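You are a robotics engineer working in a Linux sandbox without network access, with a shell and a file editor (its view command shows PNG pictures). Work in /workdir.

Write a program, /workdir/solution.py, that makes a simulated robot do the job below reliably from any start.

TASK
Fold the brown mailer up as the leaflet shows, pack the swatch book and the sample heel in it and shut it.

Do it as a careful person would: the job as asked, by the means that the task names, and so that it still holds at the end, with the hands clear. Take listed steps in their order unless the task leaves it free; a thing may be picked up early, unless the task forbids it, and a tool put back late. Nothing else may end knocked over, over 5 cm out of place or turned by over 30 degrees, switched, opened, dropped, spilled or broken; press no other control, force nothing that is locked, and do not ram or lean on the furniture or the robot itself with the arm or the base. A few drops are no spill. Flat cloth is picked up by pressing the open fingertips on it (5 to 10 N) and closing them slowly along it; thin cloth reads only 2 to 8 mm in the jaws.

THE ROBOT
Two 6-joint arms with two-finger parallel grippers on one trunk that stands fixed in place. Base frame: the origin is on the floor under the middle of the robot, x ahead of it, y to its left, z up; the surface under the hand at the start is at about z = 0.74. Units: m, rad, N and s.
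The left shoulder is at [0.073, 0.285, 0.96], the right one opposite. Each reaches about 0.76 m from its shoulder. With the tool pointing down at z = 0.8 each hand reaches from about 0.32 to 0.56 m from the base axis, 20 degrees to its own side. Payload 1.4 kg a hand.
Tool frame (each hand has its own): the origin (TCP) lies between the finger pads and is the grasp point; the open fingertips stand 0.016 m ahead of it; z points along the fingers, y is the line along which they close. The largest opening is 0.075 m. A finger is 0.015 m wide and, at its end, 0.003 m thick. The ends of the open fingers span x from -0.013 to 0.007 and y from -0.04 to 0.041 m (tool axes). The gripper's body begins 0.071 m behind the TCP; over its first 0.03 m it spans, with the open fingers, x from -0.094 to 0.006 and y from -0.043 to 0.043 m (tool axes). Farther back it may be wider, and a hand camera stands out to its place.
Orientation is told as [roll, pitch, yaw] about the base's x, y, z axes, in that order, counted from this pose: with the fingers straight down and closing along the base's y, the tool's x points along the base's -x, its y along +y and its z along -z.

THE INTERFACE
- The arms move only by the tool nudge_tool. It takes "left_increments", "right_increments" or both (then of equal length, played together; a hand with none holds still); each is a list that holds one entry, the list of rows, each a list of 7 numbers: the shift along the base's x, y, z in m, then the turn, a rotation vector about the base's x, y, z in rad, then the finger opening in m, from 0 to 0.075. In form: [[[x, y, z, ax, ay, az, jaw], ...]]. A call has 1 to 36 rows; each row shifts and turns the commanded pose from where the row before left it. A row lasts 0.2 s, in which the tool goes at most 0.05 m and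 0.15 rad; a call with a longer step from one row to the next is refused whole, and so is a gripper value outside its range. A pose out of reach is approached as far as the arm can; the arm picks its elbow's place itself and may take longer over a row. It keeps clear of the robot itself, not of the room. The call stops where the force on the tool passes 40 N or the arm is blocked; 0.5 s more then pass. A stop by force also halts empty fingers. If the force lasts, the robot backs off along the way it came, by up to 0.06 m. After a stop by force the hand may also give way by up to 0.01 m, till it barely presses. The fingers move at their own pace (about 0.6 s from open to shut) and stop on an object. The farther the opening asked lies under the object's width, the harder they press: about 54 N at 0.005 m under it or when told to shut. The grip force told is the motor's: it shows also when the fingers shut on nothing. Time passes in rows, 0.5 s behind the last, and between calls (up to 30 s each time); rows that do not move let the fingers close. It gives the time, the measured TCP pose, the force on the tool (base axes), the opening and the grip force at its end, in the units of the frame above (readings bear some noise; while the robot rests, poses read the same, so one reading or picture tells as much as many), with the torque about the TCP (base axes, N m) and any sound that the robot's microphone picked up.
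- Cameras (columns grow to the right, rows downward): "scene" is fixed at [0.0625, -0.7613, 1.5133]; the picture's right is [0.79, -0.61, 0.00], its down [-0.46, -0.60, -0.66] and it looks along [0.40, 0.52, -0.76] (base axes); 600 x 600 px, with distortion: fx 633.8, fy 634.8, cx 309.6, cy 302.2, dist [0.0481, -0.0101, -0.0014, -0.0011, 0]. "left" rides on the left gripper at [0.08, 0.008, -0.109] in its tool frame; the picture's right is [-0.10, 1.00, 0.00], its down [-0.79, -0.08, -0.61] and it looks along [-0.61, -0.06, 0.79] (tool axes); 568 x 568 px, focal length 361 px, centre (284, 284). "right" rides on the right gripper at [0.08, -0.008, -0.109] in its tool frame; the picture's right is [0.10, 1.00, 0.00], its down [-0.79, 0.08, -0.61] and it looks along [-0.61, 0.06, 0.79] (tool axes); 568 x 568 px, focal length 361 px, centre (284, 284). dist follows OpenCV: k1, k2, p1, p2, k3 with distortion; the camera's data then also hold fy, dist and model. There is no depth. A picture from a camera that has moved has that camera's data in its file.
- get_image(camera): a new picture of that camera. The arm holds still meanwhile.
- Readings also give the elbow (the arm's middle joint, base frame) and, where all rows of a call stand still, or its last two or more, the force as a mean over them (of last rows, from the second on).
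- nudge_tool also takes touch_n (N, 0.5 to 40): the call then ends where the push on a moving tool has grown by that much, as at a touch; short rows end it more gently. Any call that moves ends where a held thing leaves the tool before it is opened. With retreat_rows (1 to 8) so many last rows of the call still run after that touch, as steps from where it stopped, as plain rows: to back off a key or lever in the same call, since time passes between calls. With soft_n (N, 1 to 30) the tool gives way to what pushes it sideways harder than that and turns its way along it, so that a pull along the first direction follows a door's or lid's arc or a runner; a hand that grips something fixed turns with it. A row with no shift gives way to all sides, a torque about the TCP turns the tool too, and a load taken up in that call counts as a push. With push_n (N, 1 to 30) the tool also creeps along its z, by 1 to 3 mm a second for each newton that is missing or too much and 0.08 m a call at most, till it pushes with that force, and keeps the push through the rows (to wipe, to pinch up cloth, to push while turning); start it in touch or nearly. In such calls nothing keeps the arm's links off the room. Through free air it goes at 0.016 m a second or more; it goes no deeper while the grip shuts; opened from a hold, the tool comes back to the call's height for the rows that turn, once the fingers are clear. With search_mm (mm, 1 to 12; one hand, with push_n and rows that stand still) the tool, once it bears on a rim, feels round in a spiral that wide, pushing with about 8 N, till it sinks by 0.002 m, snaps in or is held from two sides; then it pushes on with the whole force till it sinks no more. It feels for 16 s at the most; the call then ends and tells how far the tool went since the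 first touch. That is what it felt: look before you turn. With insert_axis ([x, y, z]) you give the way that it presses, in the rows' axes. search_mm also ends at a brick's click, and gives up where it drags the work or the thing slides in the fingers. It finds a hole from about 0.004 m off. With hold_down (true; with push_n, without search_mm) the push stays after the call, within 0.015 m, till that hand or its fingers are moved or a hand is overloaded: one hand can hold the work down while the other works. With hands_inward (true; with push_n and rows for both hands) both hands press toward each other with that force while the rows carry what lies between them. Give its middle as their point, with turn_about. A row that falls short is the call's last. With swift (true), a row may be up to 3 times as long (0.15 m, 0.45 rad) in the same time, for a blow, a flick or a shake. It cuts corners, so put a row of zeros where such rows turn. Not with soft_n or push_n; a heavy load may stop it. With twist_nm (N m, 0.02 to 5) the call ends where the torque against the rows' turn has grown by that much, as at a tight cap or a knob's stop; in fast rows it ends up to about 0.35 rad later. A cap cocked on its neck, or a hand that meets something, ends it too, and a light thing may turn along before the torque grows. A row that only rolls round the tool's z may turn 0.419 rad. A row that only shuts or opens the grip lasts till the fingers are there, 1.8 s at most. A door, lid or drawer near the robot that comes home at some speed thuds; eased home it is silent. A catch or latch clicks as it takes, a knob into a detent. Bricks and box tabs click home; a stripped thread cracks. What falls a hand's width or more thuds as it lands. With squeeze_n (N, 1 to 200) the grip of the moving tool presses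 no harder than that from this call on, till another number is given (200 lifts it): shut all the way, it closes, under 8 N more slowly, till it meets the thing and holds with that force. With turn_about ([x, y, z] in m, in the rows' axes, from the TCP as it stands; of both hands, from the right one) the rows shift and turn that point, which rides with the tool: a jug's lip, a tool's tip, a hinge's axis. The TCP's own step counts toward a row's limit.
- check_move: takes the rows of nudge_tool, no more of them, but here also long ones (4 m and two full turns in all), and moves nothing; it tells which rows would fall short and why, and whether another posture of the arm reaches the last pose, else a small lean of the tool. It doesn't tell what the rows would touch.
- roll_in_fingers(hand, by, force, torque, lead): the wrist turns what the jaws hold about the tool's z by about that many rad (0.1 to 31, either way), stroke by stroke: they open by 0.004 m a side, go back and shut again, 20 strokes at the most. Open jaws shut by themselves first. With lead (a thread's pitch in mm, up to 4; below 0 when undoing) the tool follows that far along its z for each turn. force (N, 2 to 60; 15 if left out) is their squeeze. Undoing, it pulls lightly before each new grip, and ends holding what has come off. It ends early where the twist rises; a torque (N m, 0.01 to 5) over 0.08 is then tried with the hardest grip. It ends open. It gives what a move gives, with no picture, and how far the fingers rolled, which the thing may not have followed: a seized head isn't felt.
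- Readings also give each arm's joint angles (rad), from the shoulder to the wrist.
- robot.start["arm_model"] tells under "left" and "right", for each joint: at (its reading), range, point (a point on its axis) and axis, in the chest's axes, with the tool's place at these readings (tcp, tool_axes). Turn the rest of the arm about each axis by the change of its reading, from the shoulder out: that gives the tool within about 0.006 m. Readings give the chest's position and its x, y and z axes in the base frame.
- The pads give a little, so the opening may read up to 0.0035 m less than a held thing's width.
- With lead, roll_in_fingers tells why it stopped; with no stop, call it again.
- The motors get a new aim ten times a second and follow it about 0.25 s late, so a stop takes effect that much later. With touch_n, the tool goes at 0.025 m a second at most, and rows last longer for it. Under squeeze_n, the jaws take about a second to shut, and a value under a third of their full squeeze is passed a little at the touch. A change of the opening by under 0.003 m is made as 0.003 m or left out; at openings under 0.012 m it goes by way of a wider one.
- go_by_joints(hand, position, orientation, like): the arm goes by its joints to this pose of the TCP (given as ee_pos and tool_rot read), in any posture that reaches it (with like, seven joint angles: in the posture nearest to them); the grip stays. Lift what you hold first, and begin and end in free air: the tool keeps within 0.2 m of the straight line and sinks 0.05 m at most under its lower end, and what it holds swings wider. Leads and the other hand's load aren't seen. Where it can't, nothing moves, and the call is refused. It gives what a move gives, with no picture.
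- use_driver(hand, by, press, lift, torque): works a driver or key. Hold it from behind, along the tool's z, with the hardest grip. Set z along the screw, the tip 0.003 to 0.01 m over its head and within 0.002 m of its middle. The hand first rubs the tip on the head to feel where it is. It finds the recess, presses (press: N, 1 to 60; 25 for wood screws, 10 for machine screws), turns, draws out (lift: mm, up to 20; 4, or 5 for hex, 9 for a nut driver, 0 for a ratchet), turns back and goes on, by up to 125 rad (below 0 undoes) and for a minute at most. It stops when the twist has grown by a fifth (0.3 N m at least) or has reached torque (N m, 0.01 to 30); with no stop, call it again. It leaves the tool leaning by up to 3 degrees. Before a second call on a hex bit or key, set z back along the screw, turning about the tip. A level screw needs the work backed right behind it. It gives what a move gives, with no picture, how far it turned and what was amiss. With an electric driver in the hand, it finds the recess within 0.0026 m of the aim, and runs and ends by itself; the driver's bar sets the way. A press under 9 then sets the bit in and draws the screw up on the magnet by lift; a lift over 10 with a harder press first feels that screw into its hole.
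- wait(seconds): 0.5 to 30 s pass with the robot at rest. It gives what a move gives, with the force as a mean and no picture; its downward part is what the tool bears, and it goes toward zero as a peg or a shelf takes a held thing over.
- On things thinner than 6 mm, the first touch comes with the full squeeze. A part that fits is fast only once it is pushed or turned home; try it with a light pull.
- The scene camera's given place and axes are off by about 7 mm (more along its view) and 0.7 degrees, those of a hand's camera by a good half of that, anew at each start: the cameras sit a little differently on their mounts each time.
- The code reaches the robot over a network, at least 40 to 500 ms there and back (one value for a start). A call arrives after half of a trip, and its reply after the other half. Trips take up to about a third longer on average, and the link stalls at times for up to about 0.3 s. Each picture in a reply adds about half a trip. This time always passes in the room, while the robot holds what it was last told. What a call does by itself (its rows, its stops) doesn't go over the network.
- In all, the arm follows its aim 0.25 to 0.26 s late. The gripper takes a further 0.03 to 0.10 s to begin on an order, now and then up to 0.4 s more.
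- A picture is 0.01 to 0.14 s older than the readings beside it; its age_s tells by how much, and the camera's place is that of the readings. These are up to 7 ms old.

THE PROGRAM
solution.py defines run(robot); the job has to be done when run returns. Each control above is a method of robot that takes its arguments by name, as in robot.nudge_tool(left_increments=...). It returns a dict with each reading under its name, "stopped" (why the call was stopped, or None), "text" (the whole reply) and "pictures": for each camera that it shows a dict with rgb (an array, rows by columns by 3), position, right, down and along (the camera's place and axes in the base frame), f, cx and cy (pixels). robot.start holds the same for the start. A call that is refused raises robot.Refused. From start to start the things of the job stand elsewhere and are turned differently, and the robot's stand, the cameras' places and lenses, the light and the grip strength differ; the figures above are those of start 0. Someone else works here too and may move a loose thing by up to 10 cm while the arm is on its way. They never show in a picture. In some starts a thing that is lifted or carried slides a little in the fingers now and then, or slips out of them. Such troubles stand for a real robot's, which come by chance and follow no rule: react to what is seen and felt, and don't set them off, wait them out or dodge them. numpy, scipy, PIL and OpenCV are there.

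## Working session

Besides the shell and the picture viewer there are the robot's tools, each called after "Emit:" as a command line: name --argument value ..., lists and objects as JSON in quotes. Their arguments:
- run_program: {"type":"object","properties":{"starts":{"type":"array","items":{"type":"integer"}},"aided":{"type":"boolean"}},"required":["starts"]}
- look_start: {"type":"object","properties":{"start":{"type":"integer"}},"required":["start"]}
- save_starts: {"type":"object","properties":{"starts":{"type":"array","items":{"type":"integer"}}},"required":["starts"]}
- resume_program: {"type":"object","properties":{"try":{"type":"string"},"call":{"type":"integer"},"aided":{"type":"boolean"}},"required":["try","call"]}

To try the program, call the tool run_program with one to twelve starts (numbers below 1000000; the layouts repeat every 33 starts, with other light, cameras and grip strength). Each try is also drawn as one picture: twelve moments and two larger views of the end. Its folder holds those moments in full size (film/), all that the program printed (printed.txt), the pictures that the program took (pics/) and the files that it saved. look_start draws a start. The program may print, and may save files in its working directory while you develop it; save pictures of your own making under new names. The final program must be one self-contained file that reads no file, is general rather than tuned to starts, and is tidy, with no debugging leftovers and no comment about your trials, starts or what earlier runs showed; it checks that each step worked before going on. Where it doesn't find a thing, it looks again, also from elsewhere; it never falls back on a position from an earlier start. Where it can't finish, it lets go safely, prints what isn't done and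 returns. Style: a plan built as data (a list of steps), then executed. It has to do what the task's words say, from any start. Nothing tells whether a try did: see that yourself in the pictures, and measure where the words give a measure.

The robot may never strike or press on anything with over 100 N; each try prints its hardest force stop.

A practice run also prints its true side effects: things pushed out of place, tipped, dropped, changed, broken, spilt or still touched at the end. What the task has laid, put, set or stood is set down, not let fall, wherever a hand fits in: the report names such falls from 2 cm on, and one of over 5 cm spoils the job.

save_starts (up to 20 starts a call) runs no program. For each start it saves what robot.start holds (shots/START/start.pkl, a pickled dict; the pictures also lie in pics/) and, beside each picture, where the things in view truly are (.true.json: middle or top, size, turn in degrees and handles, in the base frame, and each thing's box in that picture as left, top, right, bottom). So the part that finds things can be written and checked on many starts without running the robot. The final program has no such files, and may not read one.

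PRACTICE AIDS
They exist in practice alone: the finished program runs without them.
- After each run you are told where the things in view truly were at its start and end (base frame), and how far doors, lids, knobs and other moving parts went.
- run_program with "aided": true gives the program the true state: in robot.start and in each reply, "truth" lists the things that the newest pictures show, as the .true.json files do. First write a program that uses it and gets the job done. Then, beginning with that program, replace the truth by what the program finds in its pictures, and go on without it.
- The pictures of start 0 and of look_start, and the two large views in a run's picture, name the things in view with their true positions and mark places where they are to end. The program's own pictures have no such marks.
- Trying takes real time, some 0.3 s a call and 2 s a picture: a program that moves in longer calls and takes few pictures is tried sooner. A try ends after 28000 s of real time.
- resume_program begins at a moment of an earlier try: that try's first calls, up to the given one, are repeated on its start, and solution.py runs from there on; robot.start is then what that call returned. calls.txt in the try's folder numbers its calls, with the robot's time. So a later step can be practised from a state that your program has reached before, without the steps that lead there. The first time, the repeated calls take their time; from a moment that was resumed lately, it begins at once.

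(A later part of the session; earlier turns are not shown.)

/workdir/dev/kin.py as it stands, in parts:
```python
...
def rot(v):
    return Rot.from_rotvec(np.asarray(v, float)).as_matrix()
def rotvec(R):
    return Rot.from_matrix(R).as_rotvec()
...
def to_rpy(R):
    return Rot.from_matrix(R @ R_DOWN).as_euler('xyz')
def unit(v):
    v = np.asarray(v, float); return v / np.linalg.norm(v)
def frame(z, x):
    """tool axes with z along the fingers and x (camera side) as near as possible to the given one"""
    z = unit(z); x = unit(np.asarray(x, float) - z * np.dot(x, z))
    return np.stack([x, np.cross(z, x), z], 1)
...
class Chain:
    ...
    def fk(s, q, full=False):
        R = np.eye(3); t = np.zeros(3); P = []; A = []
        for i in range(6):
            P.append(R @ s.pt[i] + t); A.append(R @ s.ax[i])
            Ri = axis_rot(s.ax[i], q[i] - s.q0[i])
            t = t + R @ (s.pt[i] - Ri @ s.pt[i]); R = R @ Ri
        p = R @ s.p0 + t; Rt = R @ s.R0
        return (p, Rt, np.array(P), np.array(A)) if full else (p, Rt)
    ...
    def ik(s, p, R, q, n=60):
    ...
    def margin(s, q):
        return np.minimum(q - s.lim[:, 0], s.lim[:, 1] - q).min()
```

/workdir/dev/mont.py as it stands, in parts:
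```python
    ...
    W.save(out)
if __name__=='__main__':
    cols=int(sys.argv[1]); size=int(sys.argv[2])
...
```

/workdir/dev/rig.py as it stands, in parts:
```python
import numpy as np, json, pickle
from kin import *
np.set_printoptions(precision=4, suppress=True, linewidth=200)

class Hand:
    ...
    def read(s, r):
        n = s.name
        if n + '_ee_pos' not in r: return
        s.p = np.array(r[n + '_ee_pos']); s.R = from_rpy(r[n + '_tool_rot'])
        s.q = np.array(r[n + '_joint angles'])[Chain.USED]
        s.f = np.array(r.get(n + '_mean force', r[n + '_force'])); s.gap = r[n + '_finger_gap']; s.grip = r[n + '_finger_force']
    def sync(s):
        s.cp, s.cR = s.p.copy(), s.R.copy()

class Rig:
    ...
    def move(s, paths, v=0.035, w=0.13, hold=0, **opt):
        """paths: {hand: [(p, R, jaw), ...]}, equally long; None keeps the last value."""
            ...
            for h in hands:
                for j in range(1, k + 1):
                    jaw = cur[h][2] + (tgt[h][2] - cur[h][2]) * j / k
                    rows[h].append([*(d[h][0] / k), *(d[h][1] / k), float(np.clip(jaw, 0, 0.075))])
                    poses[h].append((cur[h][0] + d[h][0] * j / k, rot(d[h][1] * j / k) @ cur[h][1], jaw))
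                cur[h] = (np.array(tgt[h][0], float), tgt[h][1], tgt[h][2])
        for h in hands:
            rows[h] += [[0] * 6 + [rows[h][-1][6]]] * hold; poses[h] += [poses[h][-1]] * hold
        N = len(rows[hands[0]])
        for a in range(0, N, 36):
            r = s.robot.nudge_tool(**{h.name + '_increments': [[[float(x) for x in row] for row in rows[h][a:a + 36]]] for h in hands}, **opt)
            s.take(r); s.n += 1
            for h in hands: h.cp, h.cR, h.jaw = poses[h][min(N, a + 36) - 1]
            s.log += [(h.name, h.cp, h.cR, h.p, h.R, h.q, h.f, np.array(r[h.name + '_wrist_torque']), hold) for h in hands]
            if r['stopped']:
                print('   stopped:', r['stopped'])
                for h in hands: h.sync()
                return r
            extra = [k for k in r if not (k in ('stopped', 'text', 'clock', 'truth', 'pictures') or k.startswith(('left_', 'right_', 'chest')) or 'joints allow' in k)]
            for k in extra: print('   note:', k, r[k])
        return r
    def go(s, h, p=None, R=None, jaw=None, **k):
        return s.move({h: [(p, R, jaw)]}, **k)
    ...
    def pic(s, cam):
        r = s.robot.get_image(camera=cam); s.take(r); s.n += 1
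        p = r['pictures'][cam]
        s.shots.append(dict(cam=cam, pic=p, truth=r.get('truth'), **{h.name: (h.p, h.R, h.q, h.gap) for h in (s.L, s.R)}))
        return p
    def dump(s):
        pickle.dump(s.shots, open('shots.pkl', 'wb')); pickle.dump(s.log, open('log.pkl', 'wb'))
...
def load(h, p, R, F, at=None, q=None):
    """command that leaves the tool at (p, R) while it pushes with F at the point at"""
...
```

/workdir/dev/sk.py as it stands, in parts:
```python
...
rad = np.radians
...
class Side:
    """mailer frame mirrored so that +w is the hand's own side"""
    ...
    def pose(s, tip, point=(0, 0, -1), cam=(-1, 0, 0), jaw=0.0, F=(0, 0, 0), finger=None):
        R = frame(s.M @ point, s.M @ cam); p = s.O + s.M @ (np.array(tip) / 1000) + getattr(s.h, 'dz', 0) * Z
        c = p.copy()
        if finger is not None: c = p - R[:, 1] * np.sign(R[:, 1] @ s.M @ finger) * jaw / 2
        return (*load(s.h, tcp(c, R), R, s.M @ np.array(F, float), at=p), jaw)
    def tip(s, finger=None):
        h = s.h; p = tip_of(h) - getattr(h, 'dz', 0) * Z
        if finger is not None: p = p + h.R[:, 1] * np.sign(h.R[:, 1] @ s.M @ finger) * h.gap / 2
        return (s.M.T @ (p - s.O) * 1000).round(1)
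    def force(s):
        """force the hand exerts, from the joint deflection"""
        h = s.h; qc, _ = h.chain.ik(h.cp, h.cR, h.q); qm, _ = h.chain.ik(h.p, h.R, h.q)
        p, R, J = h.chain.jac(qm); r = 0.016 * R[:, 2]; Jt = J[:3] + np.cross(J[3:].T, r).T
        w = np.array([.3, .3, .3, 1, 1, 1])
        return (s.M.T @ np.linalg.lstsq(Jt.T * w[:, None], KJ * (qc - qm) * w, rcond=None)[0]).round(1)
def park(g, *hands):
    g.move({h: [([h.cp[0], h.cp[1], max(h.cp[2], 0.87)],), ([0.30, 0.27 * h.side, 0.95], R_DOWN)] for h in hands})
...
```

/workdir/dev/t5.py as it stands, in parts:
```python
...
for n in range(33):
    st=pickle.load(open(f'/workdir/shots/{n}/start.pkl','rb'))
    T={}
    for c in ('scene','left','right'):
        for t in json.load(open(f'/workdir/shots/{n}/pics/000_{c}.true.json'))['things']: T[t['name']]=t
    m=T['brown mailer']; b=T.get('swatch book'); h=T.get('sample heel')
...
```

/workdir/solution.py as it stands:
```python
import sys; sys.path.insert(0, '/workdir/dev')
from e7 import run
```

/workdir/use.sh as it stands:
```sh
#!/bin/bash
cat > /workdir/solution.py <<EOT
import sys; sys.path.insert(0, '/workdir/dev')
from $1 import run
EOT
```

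View /workdir/runs/017_start5/film.png

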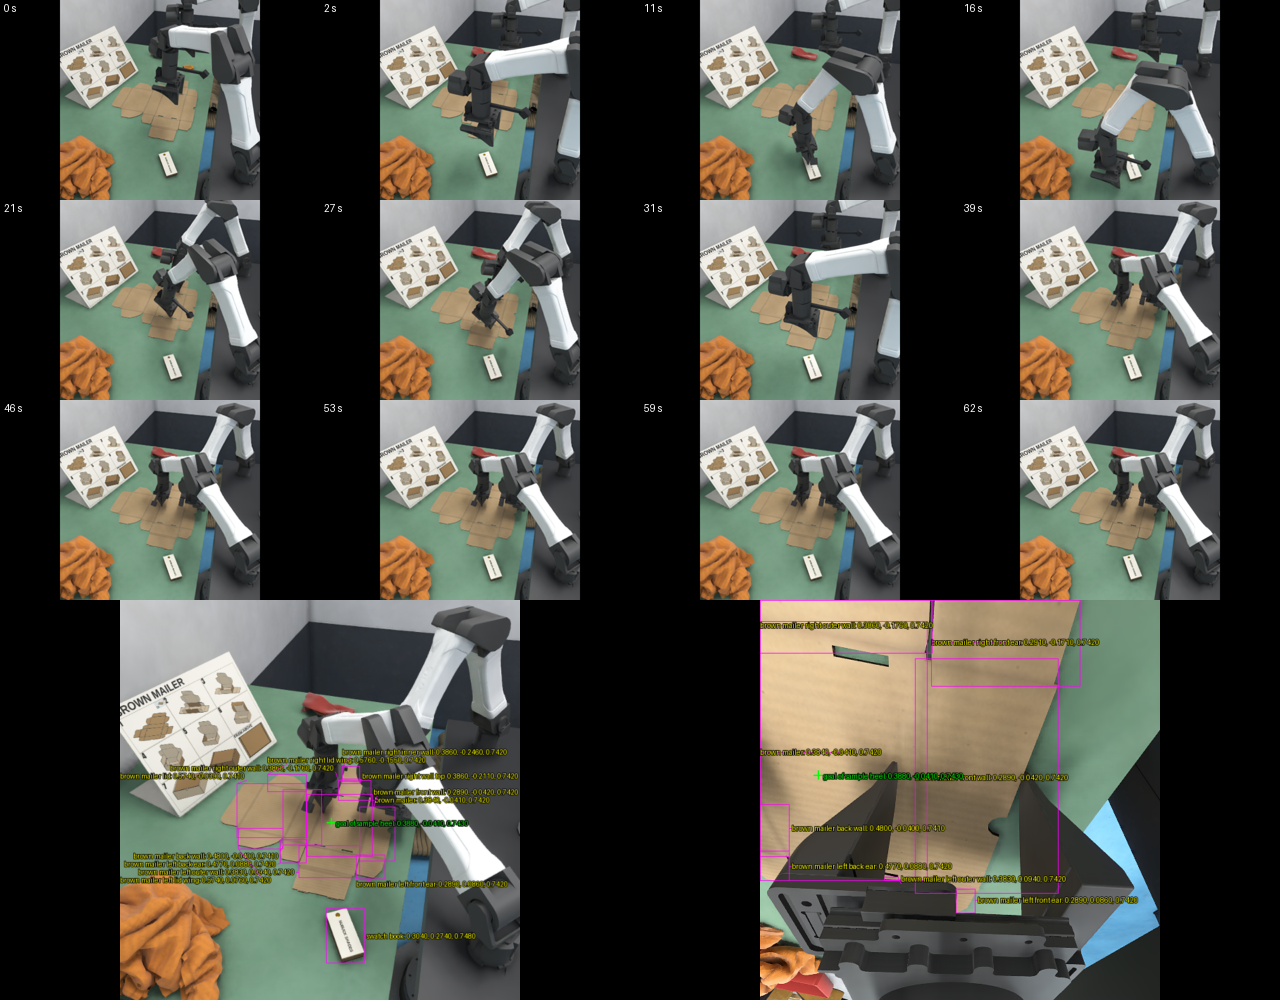

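```bash
cd /workdir; cut -c1-260 runs/017_start5/calls.txt | head -40
```

```text
1 2.0 s nudge_tool
2 2.2 s get_image
3 5.5 s nudge_tool
4 11.0 s nudge_tool
5 14.4 s nudge_tool
6 16.3 s nudge_tool
7 17.7 s nudge_tool
8 21.3 s nudge_tool
9 23.6 s nudge_tool
10 26.8 s nudge_tool
11 28.8 s nudge_tool
12 31.1 s nudge_tool
13 31.3 s get_image
14 34.8 s nudge_tool
15 39.2 s nudge_tool
16 40.3 s nudge_tool
17 41.4 s nudge_tool
18 42.5 s nudge_tool
19 45.7 s nudge_tool
20 48.4 s nudge_tool
21 48.5 s get_image
22 50.5 s nudge_tool
23 50.6 s get_image
24 52.5 s nudge_tool
25 52.7 s get_image
26 54.6 s nudge_tool
27 54.8 s get_image
28 57.1 s nudge_tool
29 57.3 s get_image
30 59.4 s nudge_tool
31 59.6 s get_image
32 61.9 s nudge_tool
33 62.1 s get_image
```

```bash
cd /workdir; python3 - <<'EOF'
import sys; sys.path.insert(0,'dev')
from rig import *
log=pickle.load(open('runs/017_start5/log.pkl','rb'))
for e in log[2:26]: print(e[0][0], e[1].round(3), ((e[3]-e[1])*1000).round(0), e[6].round(1), e[5].round(2))
EOF
cat > dev/e8.py <<'EOF'
from sk import *
def run(robot):
    g = Rig(robot); L, R = g.L, g.R
    r = g.go(R, R.cp + [0, 0, 0.01]); print(r['text'][:900])
    print(robot.check_move(right_increments=[[[0, 0, 0.03, 0, 0, 0, 0.075], [0.02, 0, 0.0, 0, 0, 0, 0.075], [0.02, 0, 0.0, 0, 0, 0, 0.075], [0.02, 0, 0.0, 0, 0, 0, 0.075]]]))
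    print(robot.check_move(right_increments=[[[-0.02, 0, 0.03, 0, 0, 0, 0.075]] + [[0.01, 0, 0.0, 0, 0, 0, 0.0]] * 10], left_increments=[[[0, 0, 0.01, 0, 0, 0, 0.0]] + [[0] * 7] * 10]))
EOF
./use.sh e8
```

```text
l [0.324 0.266 0.76 ] [ 1.  2. 10.] [-0.1  0.1 11.2] [ 0.23  0.43  2.23  0.48  1.57 -0.74]
l [0.324 0.266 0.76 ] [-2.  1. 10.] [-0.7 -0.8  8.8] [ 0.24  0.44  2.22  0.49  1.57 -0.74]
l [0.33 0.33 0.76] [1. 1. 3.] [ 0.4 -0.2  0.5] [-0.09  0.5   2.15  0.49  1.57 -0.1 ]
l [0.33 0.33 0.76] [1. 0. 2.] [ 0.3 -0.   0. ] [-0.09  0.5   2.15  0.48  1.57 -0.1 ]
l [0.33  0.33  0.868] [ 0. -1. -1.] [-1.   0.8 -1.5] [-0.09  0.26  1.99  0.89  1.57 -0.09]
l [0.369 0.007 0.77 ] [ 2. -1.  2.] [ 1.6 -2.   0.6] [0.7  0.68 1.78 0.33 1.49 0.31]
r [ 0.375 -0.182  0.77 ] [2. 1. 2.] [0.1 0.2 0.6] [ 0.27  0.48  2.13  0.26  1.34 -0.17]
l [0.353 0.024 0.737] [ 18. -18.  24.] [ 0.8 -0.4  8.4] [0.7  0.71 1.79 0.3  1.49 0.31]
r [ 0.36  -0.19   0.745] [16.  8. 16.] [ 0.  -0.6  9. ] [ 0.27  0.51  2.14  0.23  1.35 -0.18]
l [0.332 0.108 0.744] [ 25. -27.  17.] [ 1.5 -2.5  5.1] [0.54 0.54 2.11 0.12 1.39 0.13]
r [ 0.332 -0.108  0.744] [ 25. -12.  19.] [ 0.9 -4.3 10.1] [0.52 0.51 2.13 0.2  1.54 0.1 ]
l [0.347 0.095 0.815] [-1. -1. -2.] [-1.2  0.   0.3] [0.53 0.39 2.07 0.37 1.41 0.13]
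r [ 0.347 -0.095  0.815] [-1. -2. -3.] [-0.5 -0.3 -1.4] [0.54 0.39 2.07 0.38 1.44 0.12]
l [0.3  0.27 0.95] [-1.  0. -1.] [-0.9  1.1 -0.4] [0.1  0.06 1.88 1.2  1.57 0.11]
r [ 0.3  -0.27  0.95] [-2.  1. -2.] [ 1.5  0.9 -0.7] [0.11 0.06 1.89 1.19 1.57 0.11]
l [ 0.434 -0.066  0.815] [2. 0. 4.] [ 2.1 -1.4  0.2] [ 0.76  1.07  0.83  1.02  1.37 -0.76]
r [ 0.28  -0.075  0.821] [ 1. -0.  2.] [-0.2  0.1 -0.6] [ 0.89  0.28  2.16  0.49  1.59 -0.7 ]
l [ 0.389 -0.019  0.68 ] [ 46. -44.  77.] [-0.1 -0.5 20.9] [ 0.77  1.15  0.92  0.87  1.38 -0.77]
r [ 0.28  -0.075  0.771] [1. 1. 3.] [ 0.  -0.1  0.5] [ 0.9   0.42  2.22  0.29  1.59 -0.7 ]
r [ 0.28  -0.075  0.766] [0. 1. 2.] [-0.2 -0.3  0.6] [ 0.9   0.43  2.23  0.27  1.59 -0.7 ]
r [ 0.28  -0.075  0.761] [1. 1. 4.] [-0.5  0.1  6.3] [ 0.9   0.44  2.23  0.25  1.59 -0.7 ]
r [ 0.28  -0.075  0.756] [0. 1. 8.] [ 0.1 -1.2  7.4] [ 0.9   0.44  2.23  0.25  1.59 -0.7 ]
r [ 0.34  -0.058  0.784] [-54. -15. -18.] [-0.7 -0.3 -0.3] [ 0.89  0.45  2.22  0.26  1.59 -0.72]
r [ 0.342 -0.057  0.793] [-57. -17. -27.] [-0.5 -0.1  0.2] [ 0.89  0.45  2.22  0.26  1.59 -0.72]
```

Emit:
resume_program --try "017_start5" --call 19 --aided true

```text
start 5: the program ran to its end; ended at 47 s after 3 calls; force stops 0; side effects: mailer is still touched; mailer front is still touched; picture: runs/018_start5/film.png
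truly, at the start (base frame, m): brown mailer middle [0.395, -0.087, 0.741], turned -88.0 degrees; swatch book middle [0.324, 0.266, 0.748], turned 124.0 degrees; brown mailer inside top [0.399, -0.087, 0.743], turned -88.0 degrees; sample heel middle [0.369, -0.461, 0.748], turned 30.0 degrees; brown mailer left front ear middle [0.297, 0.039, 0.741], turned to -0.0 degrees (shut 90.0, open 0.0); brown mailer left wall top middle [0.39, 0.083, 0.741], turned to 0.0 degrees (shut 90.0, open 0.0); brown mailer left outer wall middle [0.391, 0.048, 0.741], turned to 0.0 degrees (shut 90.0, open 0.0); brown mailer left inner wall middle [0.389, 0.117, 0.741], turned to 0.0 degrees (shut 90.0, open 0.0); brown mailer right front ear middle [0.305, -0.218, 0.741], turned to -0.0 degrees (shut 90.0, open 0.0); brown mailer left back ear middle [0.485, 0.045, 0.741], turned to 0.0 degrees (shut 90.0, open 0.0); brown mailer right outer wall middle [0.4, -0.222, 0.741], turned to 0.0 degrees (shut 90.0, open 0.0); brown mailer right wall top middle [0.401, -0.257, 0.741], turned to 0.0 degrees (shut 90.0, open 0.0); brown mailer right inner wall middle [0.402, -0.291, 0.741], turned to 0.0 degrees (shut 90.0, open 0.0); brown mailer front wall middle [0.3, -0.09, 0.741], turned to 0.0 degrees (shut 90.0, open 0.0); brown mailer right back ear middle [0.494, -0.212, 0.741], turned to 0.0 degrees (shut 90.0, open 0.0); brown mailer back wall middle [0.491, -0.084, 0.741], turned to -0.0 degrees (shut 90.0, open 0.0)
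truly, at the end (base frame, m): brown mailer middle [0.384, -0.041, 0.742], turned -89.0 degrees; swatch book middle [0.304, 0.274, 0.748], turned 123.0 degrees; brown mailer inside top [0.388, -0.041, 0.743], turned -89.0 degrees; brown mailer back wall middle [0.48, -0.04, 0.741], turned to 0.0 degrees (shut 90.0, open 0.0); brown mailer front wall middle [0.289, -0.042, 0.742], turned to 0.0 degrees (shut 90.0, open 0.0); brown mailer right front ear middle [0.291, -0.171, 0.742], turned to 0.0 degrees (shut 90.0, open 0.0); brown mailer right back ear middle [0.48, -0.169, 0.742], turned to 0.0 degrees (shut 90.0, open 0.0); brown mailer right outer wall middle [0.386, -0.176, 0.742], turned to 0.0 degrees (shut 90.0, open 0.0); brown mailer lid middle [0.574, -0.039, 0.741], turned to -0.0 degrees (shut 90.0, open 0.0); brown mailer left back ear middle [0.477, 0.088, 0.742], turned to 0.0 degrees (shut 90.0, open 0.0); brown mailer right wall top middle [0.386, -0.211, 0.742], turned to -0.0 degrees (shut 90.0, open 0.0); brown mailer left outer wall middle [0.383, 0.094, 0.742], turned to -0.0 degrees (shut 90.0, open 0.0); brown mailer right lid wing middle [0.576, -0.155, 0.742], turned to 0.0 degrees (shut 90.0, open 0.0); brown mailer left front ear middle [0.289, 0.086, 0.742], turned to 0.0 degrees (shut 90.0, open 0.0); brown mailer right inner wall middle [0.386, -0.246, 0.742], turned to -0.0 degrees (shut 90.0, open 0.0); brown mailer left lid wing middle [0.574, 0.076, 0.742], turned to 0.0 degrees (shut 90.0, open 0.0)
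truly, parts that move: brown mailer left front ear turns from 90 (shut) to 0 (open) degrees: -0 at the start, -0 to -0 on the way, 0 at the end; brown mailer left wall top turns from 90 (shut) to 0 (open) degrees: 0 at the start, 0 to 0.1 on the way, 0.1 at the end; brown mailer left outer wall turns from 90 (shut) to 0 (open) degrees: 0 at the start, 0 to 0 on the way, -0 at the end; brown mailer left inner wall turns from 90 (shut) to 0 (open) degrees: 0 at the start, 0 to 0 on the way, 0 at the end; brown mailer right front ear turns from 90 (shut) to 0 (open) degrees: -0 at the start, -0 to -0 on the way, 0 at the end; brown mailer left back ear turns from 90 (shut) to 0 (open) degrees: 0 at the start, 0 to 0 on the way, 0 at the end; brown mailer right outer wall turns from 90 (shut) to 0 (open) degrees: 0 at the start, 0 to 0 on the way, 0 at the end; brown mailer right wall top turns from 90 (shut) to 0 (open) degrees: 0 at the start, 0 to 0 on the way, -0 at the end
': 'brown mailer back wall', 'centre': [0.48, -0.04, 0.741], 'moves': 'turns', 'axis': [0.01, -1.0, 0.0], 'pivot': [0.448, -0.041, 0.741], 'now': 0.0, 'shut_open': [90.0, 0.0]}, {'name': 'brown mailer front wall', 'centre': [0.289, -0.042, 0.742], 'moves': 'turns', 'axis': [-0.01, 1.0, 0.0], 'pivot': [0.32, -0.042, 0.742], 'now': 0.0, 'shut_open': [90.0, 0.0]}, {'name': 'brown mailer right front ear', 'centre': [0.291, -0.171, 0.742], 'handles': [[0.295, -0.194, 0.742]], 'moves': 'turns', 'axis': [-1.0, -0.01, 0.0], 'pivot': [0.289, -0.142, 0.742], 'now': 0.0, 'shut_open': [90.0, 0.0]}, {'name': 'brown mailer right back ear', 'centre': [0.48, -0.169, 0.742], 'handles': [[0.476, -0.192, 0.742]], 'moves': 'turns', 'axis': [-1.0, -0.01, 0.0], 'pivot': [0.481, -0.14, 0.741], 'now': 0.0, 'shut_open': [90.0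, 0.0]}, {'name': 'brown mailer right outer wall', 'centre': [0.386, -0.176, 0.742], 'moves': 'turns', 'axis': [-1.0, -0.01, 0.0], 'pivot': [0.385, -0.145, 0.741], 'now': 0.0, 'shut_open': [90.0, 0.0]}, {'name': 'brown mailer lid', 'centre': [0.574, -0.039, 0.741], 'moves': 'turns', 'axis': [0.01, -1.0, 0.0], 'pivot': [0.511, -0.04, 0.741], 'now': -0.0, 'shut_open': [90.0, 0.0]}, {'name': 'brown mailer left back ear', 'centre': [0.477, 0.088, 0.742], 'handles': [[0.473, 0.111, 0.742]], 'moves': 'turns', 'axis': [1.0, 0.01, 0.0], 'pivot': [0.479, 0.06, 0.741], 'now': 0.0, 'shut_open': [90.0, 0.0]}, {'name': 'brown mailer right wall top', 'centre': [0.386, -0.211, 0.742], 'moves': 'turns', 'axis': [-1.0, -0.01, 0.0], 'pivot': [0.386, -0.208, 0.742], 'now': -0.0, 'shut_open': [90.0, 0.0]}, {'name': 'brown mailer left outer wall', 'centre': [0.383, 0.094, 0.742], 'moves': 'turns', 'axis': [1.0, 0.01, 0.0], 'pivot': [0.383, 0.062, 0.742], 'now': -0.0, 'shut_open': [90.0, 0.0]}, {'name': 'brown mailer right lid wing', 'centre': [0.576, -0.155, 0.742], 'handles': [[0.59, -0.177, 0.742]], 'moves': 'turns', 'axis': [-1.0, -0.01, 0.0], 'pivot': [0.573, -0.131, 0.741], 'now': 0.0, 'shut_open': [90.0, 0.0]}, {'name': 'brown mailer left front ear', 'centre': [0.289, 0.086, 0.742], 'handles': [[0.292, 0.11, 0.742]], 'moves': 'turns', 'axis': [1.0, 0.01, 0.0], 'pivot': [0.287, 0.057, 0.742], 'now': 0.0, 'shut_open': [90.0, 0.0]}, {'name': 'brown mailer right inner wall', 'centre': [0.386, -0.246, 0.742], 'handles': [[0.386, -0.269, 0.742]], 'moves': 'turns', 'axis': [-1.0, -0.01, 0.0], 'pivot': [0.386, -0.214, 0.742], 'now': -0.0, 'shut_open': [90.0, 0.0]}], 'pictures': {}}
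```

```bash
cd /workdir; cut -c1-700 runs/018_start5/printed.txt | head -30
```

```text
   note: right hand out of reach, approached as far as the arm can row 1 (row 1: the arm would meet the other arm; short by 0.009 m and 0.0 rad)
clock: 46.5
left_ee_pos: [0.4351, -0.0637, 0.7572]
left_tool_rot: [0.005, -0.274, -1.553]
left_force: [-0.3, -1.0, 21.4]
left_wrist_torque: [0.08, 0.0, 0.0]
left_finger_gap: 0.0
left_finger_force: 9.2
left_joint angles: [0.768, 1.154, 0.0, 0.918, 0.869, 1.382, -0.766]
left_elbow: [0.2482, 0.118, 1.067]
right_ee_pos: [0.2858, -0.074, 0.7662]
right_tool_rot: [-0.159, -0.147, 1.613]
right_force: [-0.4, 0.1, -0.2]
right_wrist_torque: [0.02, -0.02, 0.01]
right_finger_gap: 0.075
right_finger_force: 0.1
right_joint angles: [0.888, 0.449, 0.0, 2.22, 0.26, 1.593, -0.716]
right_elbow: [0.1451, -0.196, 1.1981]
right hand out of reach, approached as far as the arm can: row 1 (row 1: the arm would meet the other arm; short by 0.009 m and 0.0 rad)
right joints allow a turn about the tool's z of: [0.0, -1.222]
chest position: [-0.0003, 0.0001, 0.96]
chest axes: [[1.0, 0.0, 0.0003], [0.0, 1.0, 0.0], [-0
{'stopped': None, 'text': 'right hand would fall short: row 1, 2, 3, 4 (row 1: the arm would meet the other arm; short by 0.031 m and 0.0 rad; no clear posture reaches the last pose from here; it does with the tool turned by [0.017, -0.524, -0.07] rad about the base axes)', 'right hand would fall short': 'row 1, 2, 3, 4 (row 1: the arm would meet the other arm; short by 0.031 m and 0.0 rad; no clear posture reaches the last pose from here; it does with the tool turned by [0.017, -0.524, -0.07] rad about the base axes)', 'truth': [{'name': 'brown mailer', 'centre': [0.384, -0.041, 0.742], 'size': [0.206, 0.128, 0.003], 'yaw': -89.0, 'tilt': 0, 'foot_top_z':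 [0.74, 0.743]}, {'name': 'swatch bo
{'stopped': None, 'text': 'right hand would fall short: row 3, 4, 5, 6, 7, 8, 9, 10, 11 (row 3: the arm would meet the other arm; short by 0.01 m and 0.0 rad; no clear posture reaches the last pose from here)', 'right hand would fall short': 'row 3, 4, 5, 6, 7, 8, 9, 10, 11 (row 3: the arm would meet the other arm; short by 0.01 m and 0.0 rad; no clear posture reaches the last pose from here)', 'truth': [{'name': 'brown mailer', 'centre': [0.384, -0.041, 0.742], 'size': [0.206, 0.128, 0.003], 'yaw': -89.0, 'tilt': 0, 'foot_top_z': [0.74, 0.743]}, {'name': 'swatch book', 'centre': [0.304, 0.274, 0.748], 'size': [0.1, 0.044, 0.017], 'yaw': 123.0, 'tilt': 0, 'foot_top_z': [0.74, 0.757]}, {'name
```

```bash
cd /workdir; cat > dev/e8.py <<'EOF'
from sk import *
import re
def run(robot):
    g = Rig(robot); L, R = g.L, g.R; rng = np.random.default_rng(1); out = []
    park(g, L, R); g.go(R, [0.3, -0.38, 1.0])
    def rand(h, p):
        for _ in range(200):
            s = h.side; z = np.array([rng.uniform(-0.5, 0.8), -s * rng.uniform(-0.3, 1.0), -1]); a = rng.uniform(rad(50), rad(250))
            Rr = frame(z, [np.cos(a), s * np.sin(a), 0]); ok = True; q = np.array([0.4, 0.5, 2, 0.5, 1.57, 0])
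            for pp in p:
                q, e = h.chain.ik(pp, Rr, q); ok &= e < 1e-4 and h.chain.margin(q) > 0.03
            if ok: return Rr
    for i in range(36):
        pl = np.array([rng.uniform(0.3, 0.43), rng.uniform(-0.06, 0.1), 0.85]); Rl = rand(L, [pl])
        if Rl is None: continue
        r = g.move({L: [([0.33, 0.15, 0.9], R_DOWN), (pl, Rl, rng.choice([0, 0, 0.075]))]}, hold=3)
        if 'short' in r['text'][:3000].split('truth')[0]: L.sync(); continue
        for k in range(16):
            a = rng.uniform(rad(-175), rad(-30)); e = pl + rng.uniform(-0.04, 0.04, 3) + [0, 0, rng.uniform(-0.05, 0.1)]
            s = e + 0.28 * np.array([np.cos(a), np.sin(a), 0]); s[0] = np.clip(s[0], 0.2, 0.5); Rr = rand(R, [s, (s + e) / 2])
            if Rr is None: continue
            jaw = float(rng.choice([0, 0.075])); via = np.array([s[0], -0.35, s[2]])
            rows = [[*(via - R.cp), *rotvec(Rr @ R.cR.T), jaw], [*(s - via), 0, 0, 0, jaw]] + [[*((e - s) / 30), 0, 0, 0, jaw]] * 30
            try: t = robot.check_move(right_increments=[[[float(x) for x in w] for w in rows]])['text']
            except robot.Refused as x: t = 'refused ' + str(x)
            m = re.search(r'\(row (\d+): ([^;]*); short by ([\d.]+) m and ([\d.]+)', t)
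            out.append(dict(pl=L.cp, Rl=L.cR, ql=L.q, jl=L.jaw, s=s, e=e, Rr=Rr, jr=jaw, m=m and m.groups(), t=t[:200]))
    pickle.dump(out, open('/workdir/dev/coll.pkl', 'wb'))
    import collections; print(collections.Counter(o['m'][1] if o['m'] else o['t'][:40] for o in out))
EOF
./use.sh e8
```

```text
(no output)
```

Emit:
run_program --starts '[5]' --aided true

```text
start 5: the program ran to its end; ended at 274 s after 614 calls; force stops 0; side effects: none; picture: runs/019_start5/film.png
truly, at the start (base frame, m): brown mailer middle [0.395, -0.087, 0.741], turned -88.0 degrees; swatch book middle [0.324, 0.266, 0.748], turned 124.0 degrees; brown mailer inside top [0.399, -0.087, 0.743], turned -88.0 degrees; sample heel middle [0.369, -0.461, 0.748], turned 30.0 degrees; brown mailer left front ear middle [0.297, 0.039, 0.741], turned to -0.0 degrees (shut 90.0, open 0.0); brown mailer left wall top middle [0.39, 0.083, 0.741], turned to 0.0 degrees (shut 90.0, open 0.0); brown mailer left outer wall middle [0.391, 0.048, 0.741], turned to 0.0 degrees (shut 90.0, open 0.0); brown mailer left inner wall middle [0.389, 0.117, 0.741], turned to 0.0 degrees (shut 90.0, open 0.0); brown mailer right front ear middle [0.305, -0.218, 0.741], turned to -0.0 degrees (shut 90.0, open 0.0); brown mailer left back ear middle [0.485, 0.045, 0.741], turned to 0.0 degrees (shut 90.0, open 0.0); brown mailer right outer wall middle [0.4, -0.222, 0.741], turned to 0.0 degrees (shut 90.0, open 0.0); brown mailer right wall top middle [0.401, -0.257, 0.741], turned to 0.0 degrees (shut 90.0, open 0.0); brown mailer right inner wall middle [0.402, -0.291, 0.741], turned to 0.0 degrees (shut 90.0, open 0.0); brown mailer front wall middle [0.3, -0.09, 0.741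], turned to 0.0 degrees (shut 90.0, open 0.0); brown mailer right back ear middle [0.494, -0.212, 0.741], turned to 0.0 degrees (shut 90.0, open 0.0); brown mailer back wall middle [0.491, -0.084, 0.741], turned to -0.0 degrees (shut 90.0, open 0.0)
truly, at the end (base frame, m): brown mailer middle [0.395, -0.087, 0.741], turned -88.0 degrees; swatch book middle [0.324, 0.266, 0.748], turned 124.0 degrees; brown mailer inside top [0.399, -0.087, 0.743], turned -88.0 degrees; sample heel middle [0.369, -0.461, 0.748], turned 30.0 degrees; brown mailer left outer wall middle [0.391, 0.048, 0.741], turned to 0.0 degrees (shut 90.0, open 0.0); brown mailer left wall top middle [0.39, 0.083, 0.741], turned to 0.0 degrees (shut 90.0, open 0.0); brown mailer left front ear middle [0.297, 0.039, 0.741], turned to -0.0 degrees (shut 90.0, open 0.0); brown mailer left inner wall middle [0.389, 0.117, 0.741], turned to 0.0 degrees (shut 90.0, open 0.0); brown mailer left back ear middle [0.485, 0.045, 0.741], turned to 0.0 degrees (shut 90.0, open 0.0); brown mailer front wall middle [0.3, -0.09, 0.741], turned to 0.0 degrees (shut 90.0, open 0.0); brown mailer back wall middle [0.491, -0.084, 0.741], turned to -0.0 degrees (shut 90.0, open 0.0); brown mailer left lid wing middle [0.582, 0.035, 0.741], turned to 0.0 degrees (shut 90.0, open 0.0); brown mailer lid middle [0.585, -0.081, 0.741], turned to 0.0 degrees (shut 90.0, open 0.0); brown mailer right outer wall middle [0.4, -0.222, 0.741], turned to 0.0 degrees (shut 90.0, open 0.0); brown mailer right front ear middle [0.305, -0.218, 0.741], turned to -0.0 degrees (shut 90.0, open 0.0); brown mailer right inner wall middle [0.402, -0.291, 0.741], turned to 0.0 degrees (shut 90.0, open 0.0)
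truly, parts that move: brown mailer left front ear turns from 90 (shut) to 0 (open) degrees: -0 at the start, -0 to -0 on the way, -0 at the end; brown mailer left wall top turns from 90 (shut) to 0 (open) degrees: 0 at the start, 0 to 0 on the way, 0 at the end; brown mailer left outer wall turns from 90 (shut) to 0 (open) degrees: 0 at the start, 0 to 0 on the way, 0 at the end; brown mailer left inner wall turns from 90 (shut) to 0 (open) degrees: 0 at the start, 0 to 0 on the way, 0 at the end; brown mailer right front ear turns from 90 (shut) to 0 (open) degrees: -0 at the start, -0 to -0 on the way, -0 at the end; brown mailer left back ear turns from 90 (shut) to 0 (open) degrees: 0 at the start, 0 to 0 on the way, 0 at the end; brown mailer right outer wall turns from 90 (shut) to 0 (open) degrees: 0 at the start, 0 to 0 on the way, 0 at the end; brown mailer right wall top turns from 90 (shut) to 0 (open) degrees: 0 at the start, 0 to 0 on the way, 0 at the end
Counter({'the arm would meet the other arm': 254, "the arm would meet the robot's body": 138, 'every row is in reach': 91, 'joint 6 at its end (1 is at the shoulder)': 59, 'joint 4 at its end (1 is at the shoulder)': 34})
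```

```bash
cd /workdir/dev; cat > t6.py <<'EOF'
from rig import *
from scipy.optimize import least_squares
st=pickle.load(open('/workdir/shots/5/start.pkl','rb'))
CL,CR=[Chain(st['arm_model'][n],np.array([0,0,0.96])) for n in ('left','right')]
D=pickle.load(open('coll.pkl','rb'))
q0=np.array([0.4,0.5,2,0.5,1.57,0])
p,R,P,A=CR.fk(np.array([0,0.5,2,0.5,1.57,0]),True); print(p,P,A,CR.lim,sep='\n')
def parts(C,q,jaw):
    p,R,P,A=C.fk(q,True); n=A[1]
    pl=lambda X: X-n*((X-P[0])@n)
    return dict(S=pl(P[1]),E=pl(P[2]),W=pl(P[3]),p=p,R=R,A=A,jaw=jaw,P=P)
S=[]
for o in D:
    if o['m'] and int(o['m'][0])>3 and 'meet' in o['m'][1]:
        k=int(o['m'][0])-2; d=unit(o['e']-o['s']); pr=o['s']+(o['e']-o['s'])*k/30-d*float(o['m'][2])
        ql,e1=CL.ik(o['pl'],o['Rl'],o['ql']); qr,e2=CR.ik(pr,o['Rr'],q0)
        S.append((o['m'][1],parts(CL,ql,o['jl']),parts(CR,qr,o['jr']),float(o['m'][3])))
pickle.dump(S,open('coll2.pkl','wb'))
import collections; print(collections.Counter(s[0] for s in S))
print([ (o['m'][0], o['s'].round(2), (o['s']+o['Rr']@[0.08,0,-0.109]).round(2),(o['s']+o['Rr']@[-0.044,0,-0.2]).round(2)) for o in D if o['m'] and 'body' in o['m'][1]][:25])
EOF
python3 t6.py
```

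```text
[ 0.3916 -0.2999  0.7872]
[[ 0.06   -0.3     0.9191]
 [ 0.08   -0.3     0.96  ]
 [ 0.2066 -0.3     1.1917]
 [ 0.4013 -0.3     1.0313]
 [ 0.4508 -0.3     0.9636]
 [ 0.4167 -0.3     0.9231]]
[[ 0.      0.      1.    ]
 [ 0.      1.      0.    ]
 [ 0.      1.      0.    ]
 [ 0.      1.      0.    ]
 [-0.99    0.     -0.1413]
 [ 0.1413  0.0008 -0.99  ]]
[[-2.5831  3.0194]
 [-1.5359  2.0595]
 [ 0.0349  3.0543]
 [-1.5359  1.5359]
 [ 0.0349  3.1067]
 [-2.0595  2.0595]]
Counter({'the arm would meet the other arm': 248})
[('1', array([ 0.2 , -0.15,  0.82]), array([ 0.18, -0.27,  0.87]), array([ 0.24, -0.22,  1.01])), ('2', array([ 0.2 , -0.21,  0.91]), array([ 0.08, -0.26,  0.96]), array([ 0.15, -0.32,  1.08])), ('2', array([ 0.2 , -0.26,  0.91]), array([ 0.11, -0.34,  0.97]), array([ 0.21, -0.36,  1.09])), ('1', array([ 0.2 , -0.07,  0.83]), array([ 0.08, -0.11,  0.88]), array([ 0.11, -0.03,  1.01])), ('1', array([ 0.2 , -0.26,  0.82]), array([ 0.14, -0.22,  0.93]), array([ 0.27, -0.24,  1.01])), ('1', array([ 0.2 , -0.11,  0.79]), array([ 0.11, -0.09,  0.89]), array([ 0.22, -0.07,  0.99])), ('1', array([ 0.2 , -0.06,  0.93]), array([ 0.2 , -0.12,  1.06]), array([ 0.1 , -0.01,  1.11])), ('2', array([0.2 , 0.01, 0.89]), array([ 0.11, -0.04,  0.98]), array([ 0.21, -0.03,  1.09])), ('2', array([0.2 , 0.02, 0.86]), array([ 0.13, -0.03,  0.97]), array([ 0.26, -0.11,  1.01])), ('1', array([ 0.23, -0.17,  0.81]), array([ 0.12, -0.1 ,  0.86]), array([ 0.16, -0.15,  1.  ])), ('1', array([ 0.2 , -0.06,  0.81]), array([ 0.08, -0.05,  0.88]), array([ 0.12, -0.18,  0.96])), ('2', array([ 0.2 , -0.12,  0.87]), array([ 0.11, -0.14,  0.96]), array([ 0.22, -0.15,  1.07])), ('1', array([ 0.2 , -0.14,  0.9 ]), array([ 0.16, -0.21,  1.  ]), array([ 0.08, -0.09,  1.06])), ('2', array([ 0.2 ,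 -0.19,  0.96]), array([ 0.09, -0.22,  1.03]), array([ 0.16, -0.31,  1.13])), ('2', array([ 0.2 , -0.14,  0.97]), array([ 0.1 , -0.2 ,  1.04]), array([ 0.11, -0.08,  1.14])), ('2', array([ 0.2 , -0.22,  0.89]), array([ 0.13, -0.3 ,  0.98]), array([ 0.26, -0.31,  1.07])), ('2', array([ 0.2 , -0.08,  0.89]), array([ 0.11, -0.1 ,  0.99]), array([ 0.21, -0.03,  1.09])), ('1', array([ 0.22, -0.16,  0.88]), array([ 0.16, -0.24,  0.97]), array([ 0.09, -0.11,  1.04])), ('2', array([0.2 , 0.  , 0.94]), array([ 0.1 , -0.01,  1.03]), array([ 0.15, -0.15,  1.07])), ('2', array([ 0.2 , -0.04,  0.87]), array([ 0.09, -0.1 ,  0.92]), array([ 0.1 , -0.02,  1.05])), ('1', array([ 0.2 , -0.08,  0.94]), array([ 0.14, -0.14,  1.04]), array([ 0.11, -0.01,  1.11])), ('1', array([ 0.2 , -0.06,  0.81]), array([ 0.17, -0.14,  0.91]), array([ 0.15, -0.02,  1.01])), ('1', array([ 0.2 , -0.08,  0.85]), array([ 0.17, -0.18,  0.94]), array([ 0.15, -0.07,  1.05])), ('2', array([0.2 , 0.01, 0.89]), array([ 0.1 , -0.07,  0.95]), array([ 0.16, -0.04,  1.09])), ('2', array([ 0.2 , -0.01,  0.85]), array([ 0.11, -0.07,  0.94]), array([ 0.22, -0.16,  0.99]))]
```

```bash
cd /workdir/dev; cat > t7.py <<'EOF'
from rig import *
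from scipy.optimize import least_squares
S=pickle.load(open('coll2.pkl','rb'))
def segd(a,b,c,d):
    u=b-a; v=d-c; w=a-c; A=(u*u).sum(-1)+1e-12; B=(u*v).sum(-1); C=(v*v).sum(-1)+1e-12; D=(u*w).sum(-1); E=(v*w).sum(-1)
    s=np.clip((B*E-C*D)/(A*C-B*B+1e-14),0,1); t=np.clip((B*s+E)/C,0,1); s=np.clip((B*t-D)/A,0,1)
    return np.linalg.norm(w+s[...,None]*u-t[...,None]*v,axis=-1)
x0=np.array([.08,-.109,.03, .02, -.044,-.085,.03,.04, .01,-.04,-.045,.015,.03, -.1,-.17,.04, .04,-.01,.04, .06,.04,.04, .04])
def caps(x,k):
    p=np.array([s[k]['p'] for s in S]); R=np.array([s[k]['R'] for s in S]); j=np.array([s[k]['jaw'] for s in S])/2; o=0*j
    W=np.array([s[k]['W'] for s in S]); E=np.array([s[k]['E'] for s in S]); A=np.array([s[k]['A'] for s in S]); P=np.array([s[k]['P'] for s in S])
    T=lambda a,b,c: p+np.einsum('nij,nj->ni',R,np.stack([a+o,b+o,c+o],1))
    c5=T(-.044,0,-.17); f=(W-E)/np.linalg.norm(W-E,axis=1)[:,None]; up=np.cross(f,A[:,2])
    L=[(T(x[0],0,x[1]),T(x[0],0,x[1]),x[2]),(T(x[0],0,x[1]),T(-.044,0,-.13),x[3]),(T(x[4],x[6],x[5]),T(x[4],-x[6],x[5]),x[7])]
    for g in (1,-1): L+=[(T(0,g*j,.01),T(0,g*(j+x[11]),x[10]),x[8]),(T(x[9],g*(j+x[11]),x[10]),T(x[9]/3,g*(j+x[11]),x[10]),x[12])]
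    L+=[(T(-.044,0,x[13]),T(-.044,0,x[14]),x[15]),(c5-A[:,4]*x[16],c5-A[:,4]*x[17],x[18]),(E+up*x[19],W,x[20]),(W,W,x[21]),(W,c5-A[:,4]*x[16],x[22])]
    return np.stack([l[0] for l in L],1),np.stack([l[1] for l in L],1),np.array([l[2] for l in L])
def dist(x):
    a,b,r=caps(x,1); c,d,q=caps(x,2)
    return (segd(a[:,:,None],b[:,:,None],c[:,None],d[:,None])-r[:,None]-q[None]).reshape(len(S),-1)
print(dist(x0).min(1).mean(),dist(x0).min(1).std())
r=least_squares(lambda x: np.r_[dist(x).min(1),0.15*(x-x0)],x0,loss='soft_l1',f_scale=0.004)
d=dist(r.x); print(r.x.round(4).tolist()); print(d.min(1).std(),np.percentile(d.min(1),[2,10,50,90,98]))
import collections; print(collections.Counter(tuple(sorted(divmod(int(i),12))) for i in d.argmin(1)))
EOF
python3 t7.py
```

```text
-0.009854096927871377 0.028366844640006748
[0.1041, -0.1209, 0.0036, 0.0036, -0.0983, -0.077, 0.0642, 0.0049, 0.0054, -0.0905, -0.0548, 0.036, 0.0027, -0.0866, -0.17, 0.0018, 0.0727, -0.0756, 0.0275, 0.0886, 0.0483, 0.04, 0.0334]
0.007333216760657123 [-0.0151 -0.0065 -0.0002  0.0088  0.0189]
Counter({(8, 11): 37, (2, 8): 25, (9, 11): 17, (2, 4): 16, (8, 9): 13, (4, 8): 13, (8, 8): 11, (1, 8): 10, (2, 11): 9, (2, 3): 9, (2, 2): 8, (3, 8): 7, (2, 6): 7, (2, 5): 6, (3, 5): 6, (2, 9): 6, (3, 3): 5, (5, 6): 4, (6, 11): 3, (4, 5): 3, (4, 6): 3, (1, 9): 3, (3, 6): 3, (3, 4): 3, (3, 7): 2, (4, 11): 2, (5, 5): 2, (1, 4): 2, (1, 11): 2, (1, 2): 2, (6, 8): 2, (1, 1): 1, (6, 7): 1, (2, 7): 1, (5, 11): 1, (4, 4): 1, (1, 3): 1, (3, 9): 1})
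```

```bash
cd /workdir/dev; cat > col.py <<'EOF'
from kin import *
X=[0.1041, -0.1209, 0.0036, 0.0036, -0.0983, -0.077, 0.0642, 0.0049, 0.0054, -0.0905, -0.0548, 0.036, 0.0027, -0.0866, -0.17, 0.0018, 0.0727, -0.0756, 0.0275, 0.0886, 0.0483, 0.04, 0.0334]
def segd(a,b,c,d):
    u=b-a; v=d-c; w=a-c; A=(u*u).sum(-1)+1e-12; B=(u*v).sum(-1); C=(v*v).sum(-1)+1e-12; D=(u*w).sum(-1); E=(v*w).sum(-1)
    s=np.clip((B*E-C*D)/(A*C-B*B+1e-14),0,1); t=np.clip((B*s+E)/C,0,1); s=np.clip((B*t-D)/A,0,1)
    return np.linalg.norm(w+s[...,None]*u-t[...,None]*v,axis=-1)
def caps(C,q,jaw,x=X):
    p,R,P,A=C.fk(q,True); n=A[1]; pl=lambda X: X-n*((X-P[0])@n); E,W=pl(P[2]),pl(P[3]); j=jaw/2
    T=lambda a,b,c: p+R@[a,b,c]
    c5=T(-.044,0,-.17); up=np.cross(unit(W-E),A[2])
    L=[(T(x[0],0,x[1]),T(x[0],0,x[1]),x[2]),(T(x[0],0,x[1]),T(-.044,0,-.13),x[3]),(T(x[4],x[6],x[5]),T(x[4],-x[6],x[5]),x[7])]
    for g in (1,-1): L+=[(T(0,g*j,.01),T(0,g*(j+x[11]),x[10]),x[8]),(T(x[9],g*(j+x[11]),x[10]),T(x[9]/3,g*(j+x[11]),x[10]),x[12])]
    L+=[(T(-.044,0,x[13]),T(-.044,0,x[14]),x[15]),(c5-A[4]*x[16],c5-A[4]*x[17],x[18]),(E+up*x[19],W,x[20]),(W,W,x[21]),(W,c5-A[4]*x[16],x[22])]
    return np.array([l[0] for l in L]),np.array([l[1] for l in L]),np.array([l[2] for l in L])
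def clearance(A,B):
    a,b,r=A; c,d,q=B
    return (segd(a[:,None],b[:,None],c[None],d[None])-r[:,None]-q[None]).min()
def trunk(A):
    """clearance to the robot's trunk, roughly"""
    a,b,r=A; return (a[:7,0]-0.15).min()
EOF
python3 - <<'EOF'
import re
s=open('rig.py').read()
s=s.replace("from kin import *","from kin import *\nimport col")
s=s.replace("        N = len(rows[hands[0]])\n","""        N = len(rows[hands[0]])
        s.precheck(poses, N)
""")
s=s.replace("    def go(s, h,","""    def precheck(s, poses, N):
        q = {h: h.q for h in (s.L, s.R)}; worst = 1; bad = {}; tr = 1
        for i in sorted({*range(0, N, 2), N - 1}):
            C = []
            for h in (s.L, s.R):
                p, R, j = poses[h][i] if h in poses else (h.cp, h.cR, h.jaw)
                q[h], e = h.chain.ik(p, R, q[h], 25); C.append(col.caps(h.chain, q[h], j)); tr = min(tr, col.trunk(C[-1]))
                if e > 5e-4 and e > bad.get(h.name, (0,))[0]: bad[h.name] = (round(e, 4), i, q[h].round(2))
            worst = min(worst, col.clearance(*C))
        if worst < 0.015 or bad or tr < 0: print('   !! call', s.n + 1, 'clear %.3f trunk %.3f' % (worst, tr), bad)
    def go(s, h,""")
s=s.replace("k.startswith(('left_', 'right_', 'chest'))","k.startswith(('left_', 'right_', 'chest'))")
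s=s.replace("print('   note:', k, r[k])","print('   note:', s.n, k[:12], str(r[k])[-110:])")
open('rig.py','w').write(s)
EOF
cat > fake.py <<'EOF'
"""dry run: python3 fake.py MODULE START [x y yawdeg]"""
from rig import *
import sys, importlib, os
class Fake:
    class Refused(Exception): pass
    def __init__(s, n, at=None):
        s.start = pickle.load(open(f'/workdir/shots/{n}/start.pkl', 'rb')); T = {}
        for c in ('scene', 'left', 'right'):
            for t in json.load(open(f'/workdir/shots/{n}/pics/000_{c}.true.json'))['things']: T[t['name']] = t
        if at: T['brown mailer'].update(centre=[at[0], at[1], 0.741], yaw=at[2] - 90)
        s.start['truth'] = list(T.values()); s.H = {n: Hand(n, s.start, s.start['arm_model'][n]) for n in ('left', 'right')}
    def reply(s):
        r = dict(s.start, stopped=None, text=''); r.pop('arm_model')
        for n, h in s.H.items():
            p = h.cp.copy(); low = min((p + h.cR @ [0, k * h.jaw / 2, 0.016])[2] for k in (1, -1)); p[2] += max(0, 0.74 - low)
            h.q, e = h.chain.ik(p, h.cR, h.q)
            r.update({n + '_ee_pos': p, n + '_tool_rot': to_rpy(h.cR), n + '_joint angles': np.insert(h.q, 2, 0), n + '_finger_gap': h.jaw})
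        return {k: v for k, v in r.items() if k in ('stopped', 'text', 'truth', 'pictures', 'clock') or k.startswith(('left_', 'right_'))}
    def nudge_tool(s, **k):
        for n, h in s.H.items():
            for w in k.get(n + '_increments', [[]])[0]:
                h.cp = h.cp + w[:3]; h.cR = rot(w[3:6]) @ h.cR; h.jaw = w[6]; h.q, e = h.chain.ik(h.cp, h.cR, h.q, 3)
        return s.reply()
    def get_image(s, camera): return s.reply()
    def wait(s, seconds): return s.reply()
if __name__ == '__main__':
    os.chdir('/tmp'); importlib.import_module(sys.argv[1]).run(Fake(int(sys.argv[2]), [float(x) for x in sys.argv[3:]]))
EOF
cat > e8.py <<'EOF'
from sk import *
def run(robot):
    g = Rig(robot); L, R = g.L, g.R
    park(g, L, R); g.pic('scene')
    for name, point, cam, jaw, fin, f, d in [('closed', (0, 0, -1), (-1, 0, 0), 0, None, 7, 1), ('closed', (0, 0, -1), (-1, 0, 0), 0, None, 3, -1),
                                    ('pad edge', (0, -0.3, -1), (-1, 0, 0), 0.075, (0, 1, 0), 7, 1), ('outer edge', (0, -0.5, -1), (-1, 0, 0), 0, None, 7, -1),
                                    ('cam edge', (0.4, 0, -1), (-1, 0, 0), 0, None, 7, 1)]:
        r = Side(g, R); P = lambda w, z, f: r.pose((20, w, z), point, cam, jaw, (0, 0, -f), fin)
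        g.move({R: [P(20, 40, 0), P(20, 12, 0)]}); g.move({R: [P(20, 3, 0), P(20, 3, f)]}, v=0.008, hold=2); t0 = r.tip(fin)
        for w in (30, 60):
            g.move({R: [P(20 + d * w, 3, f)]}, v=0.005, hold=2); g.pic('right'); r2 = Side(g, R)
            print(name, f, 'moved', r.tip(fin) - t0, 'slip', r2.tip(fin) - t0, r.force(), R.f)
        g.move({R: [P(r.tip(fin)[1], 3, f), P(r.tip(fin)[1], 40, 0)]}, v=0.01); g.pic('right')
EOF
python3 fake.py e8 11 | tail -5; cd ..; ./use.sh e8
```

```text
pad edge 7 moved [ 0.9 57.9  0. ] slip [ 0.9 57.9  0. ] [ 0.4 -1.5 -5.6] [ 0.9 -0.8 -0.5]
outer edge 7 moved [ -1.  -28.8   0. ] slip [ -1.  -28.8   0. ] [ 0.7 -3.4 -8.4] [ 0.9 -0.8 -0.5]
outer edge 7 moved [ -1.9 -57.5   0. ] slip [ -1.9 -57.5   0. ] [ 0.7 -3.6 -8.8] [ 0.9 -0.8 -0.5]
cam edge 7 moved [-0.6 28.4  0. ] slip [-0.6 28.4  0. ] [  3.3  -0.8 -11.4] [ 0.9 -0.8 -0.5]
cam edge 7 moved [-1.1 56.7  0. ] slip [-1.1 56.7  0. ] [  3.4  -0.6 -11.7] [ 0.9 -0.8 -0.5]
```

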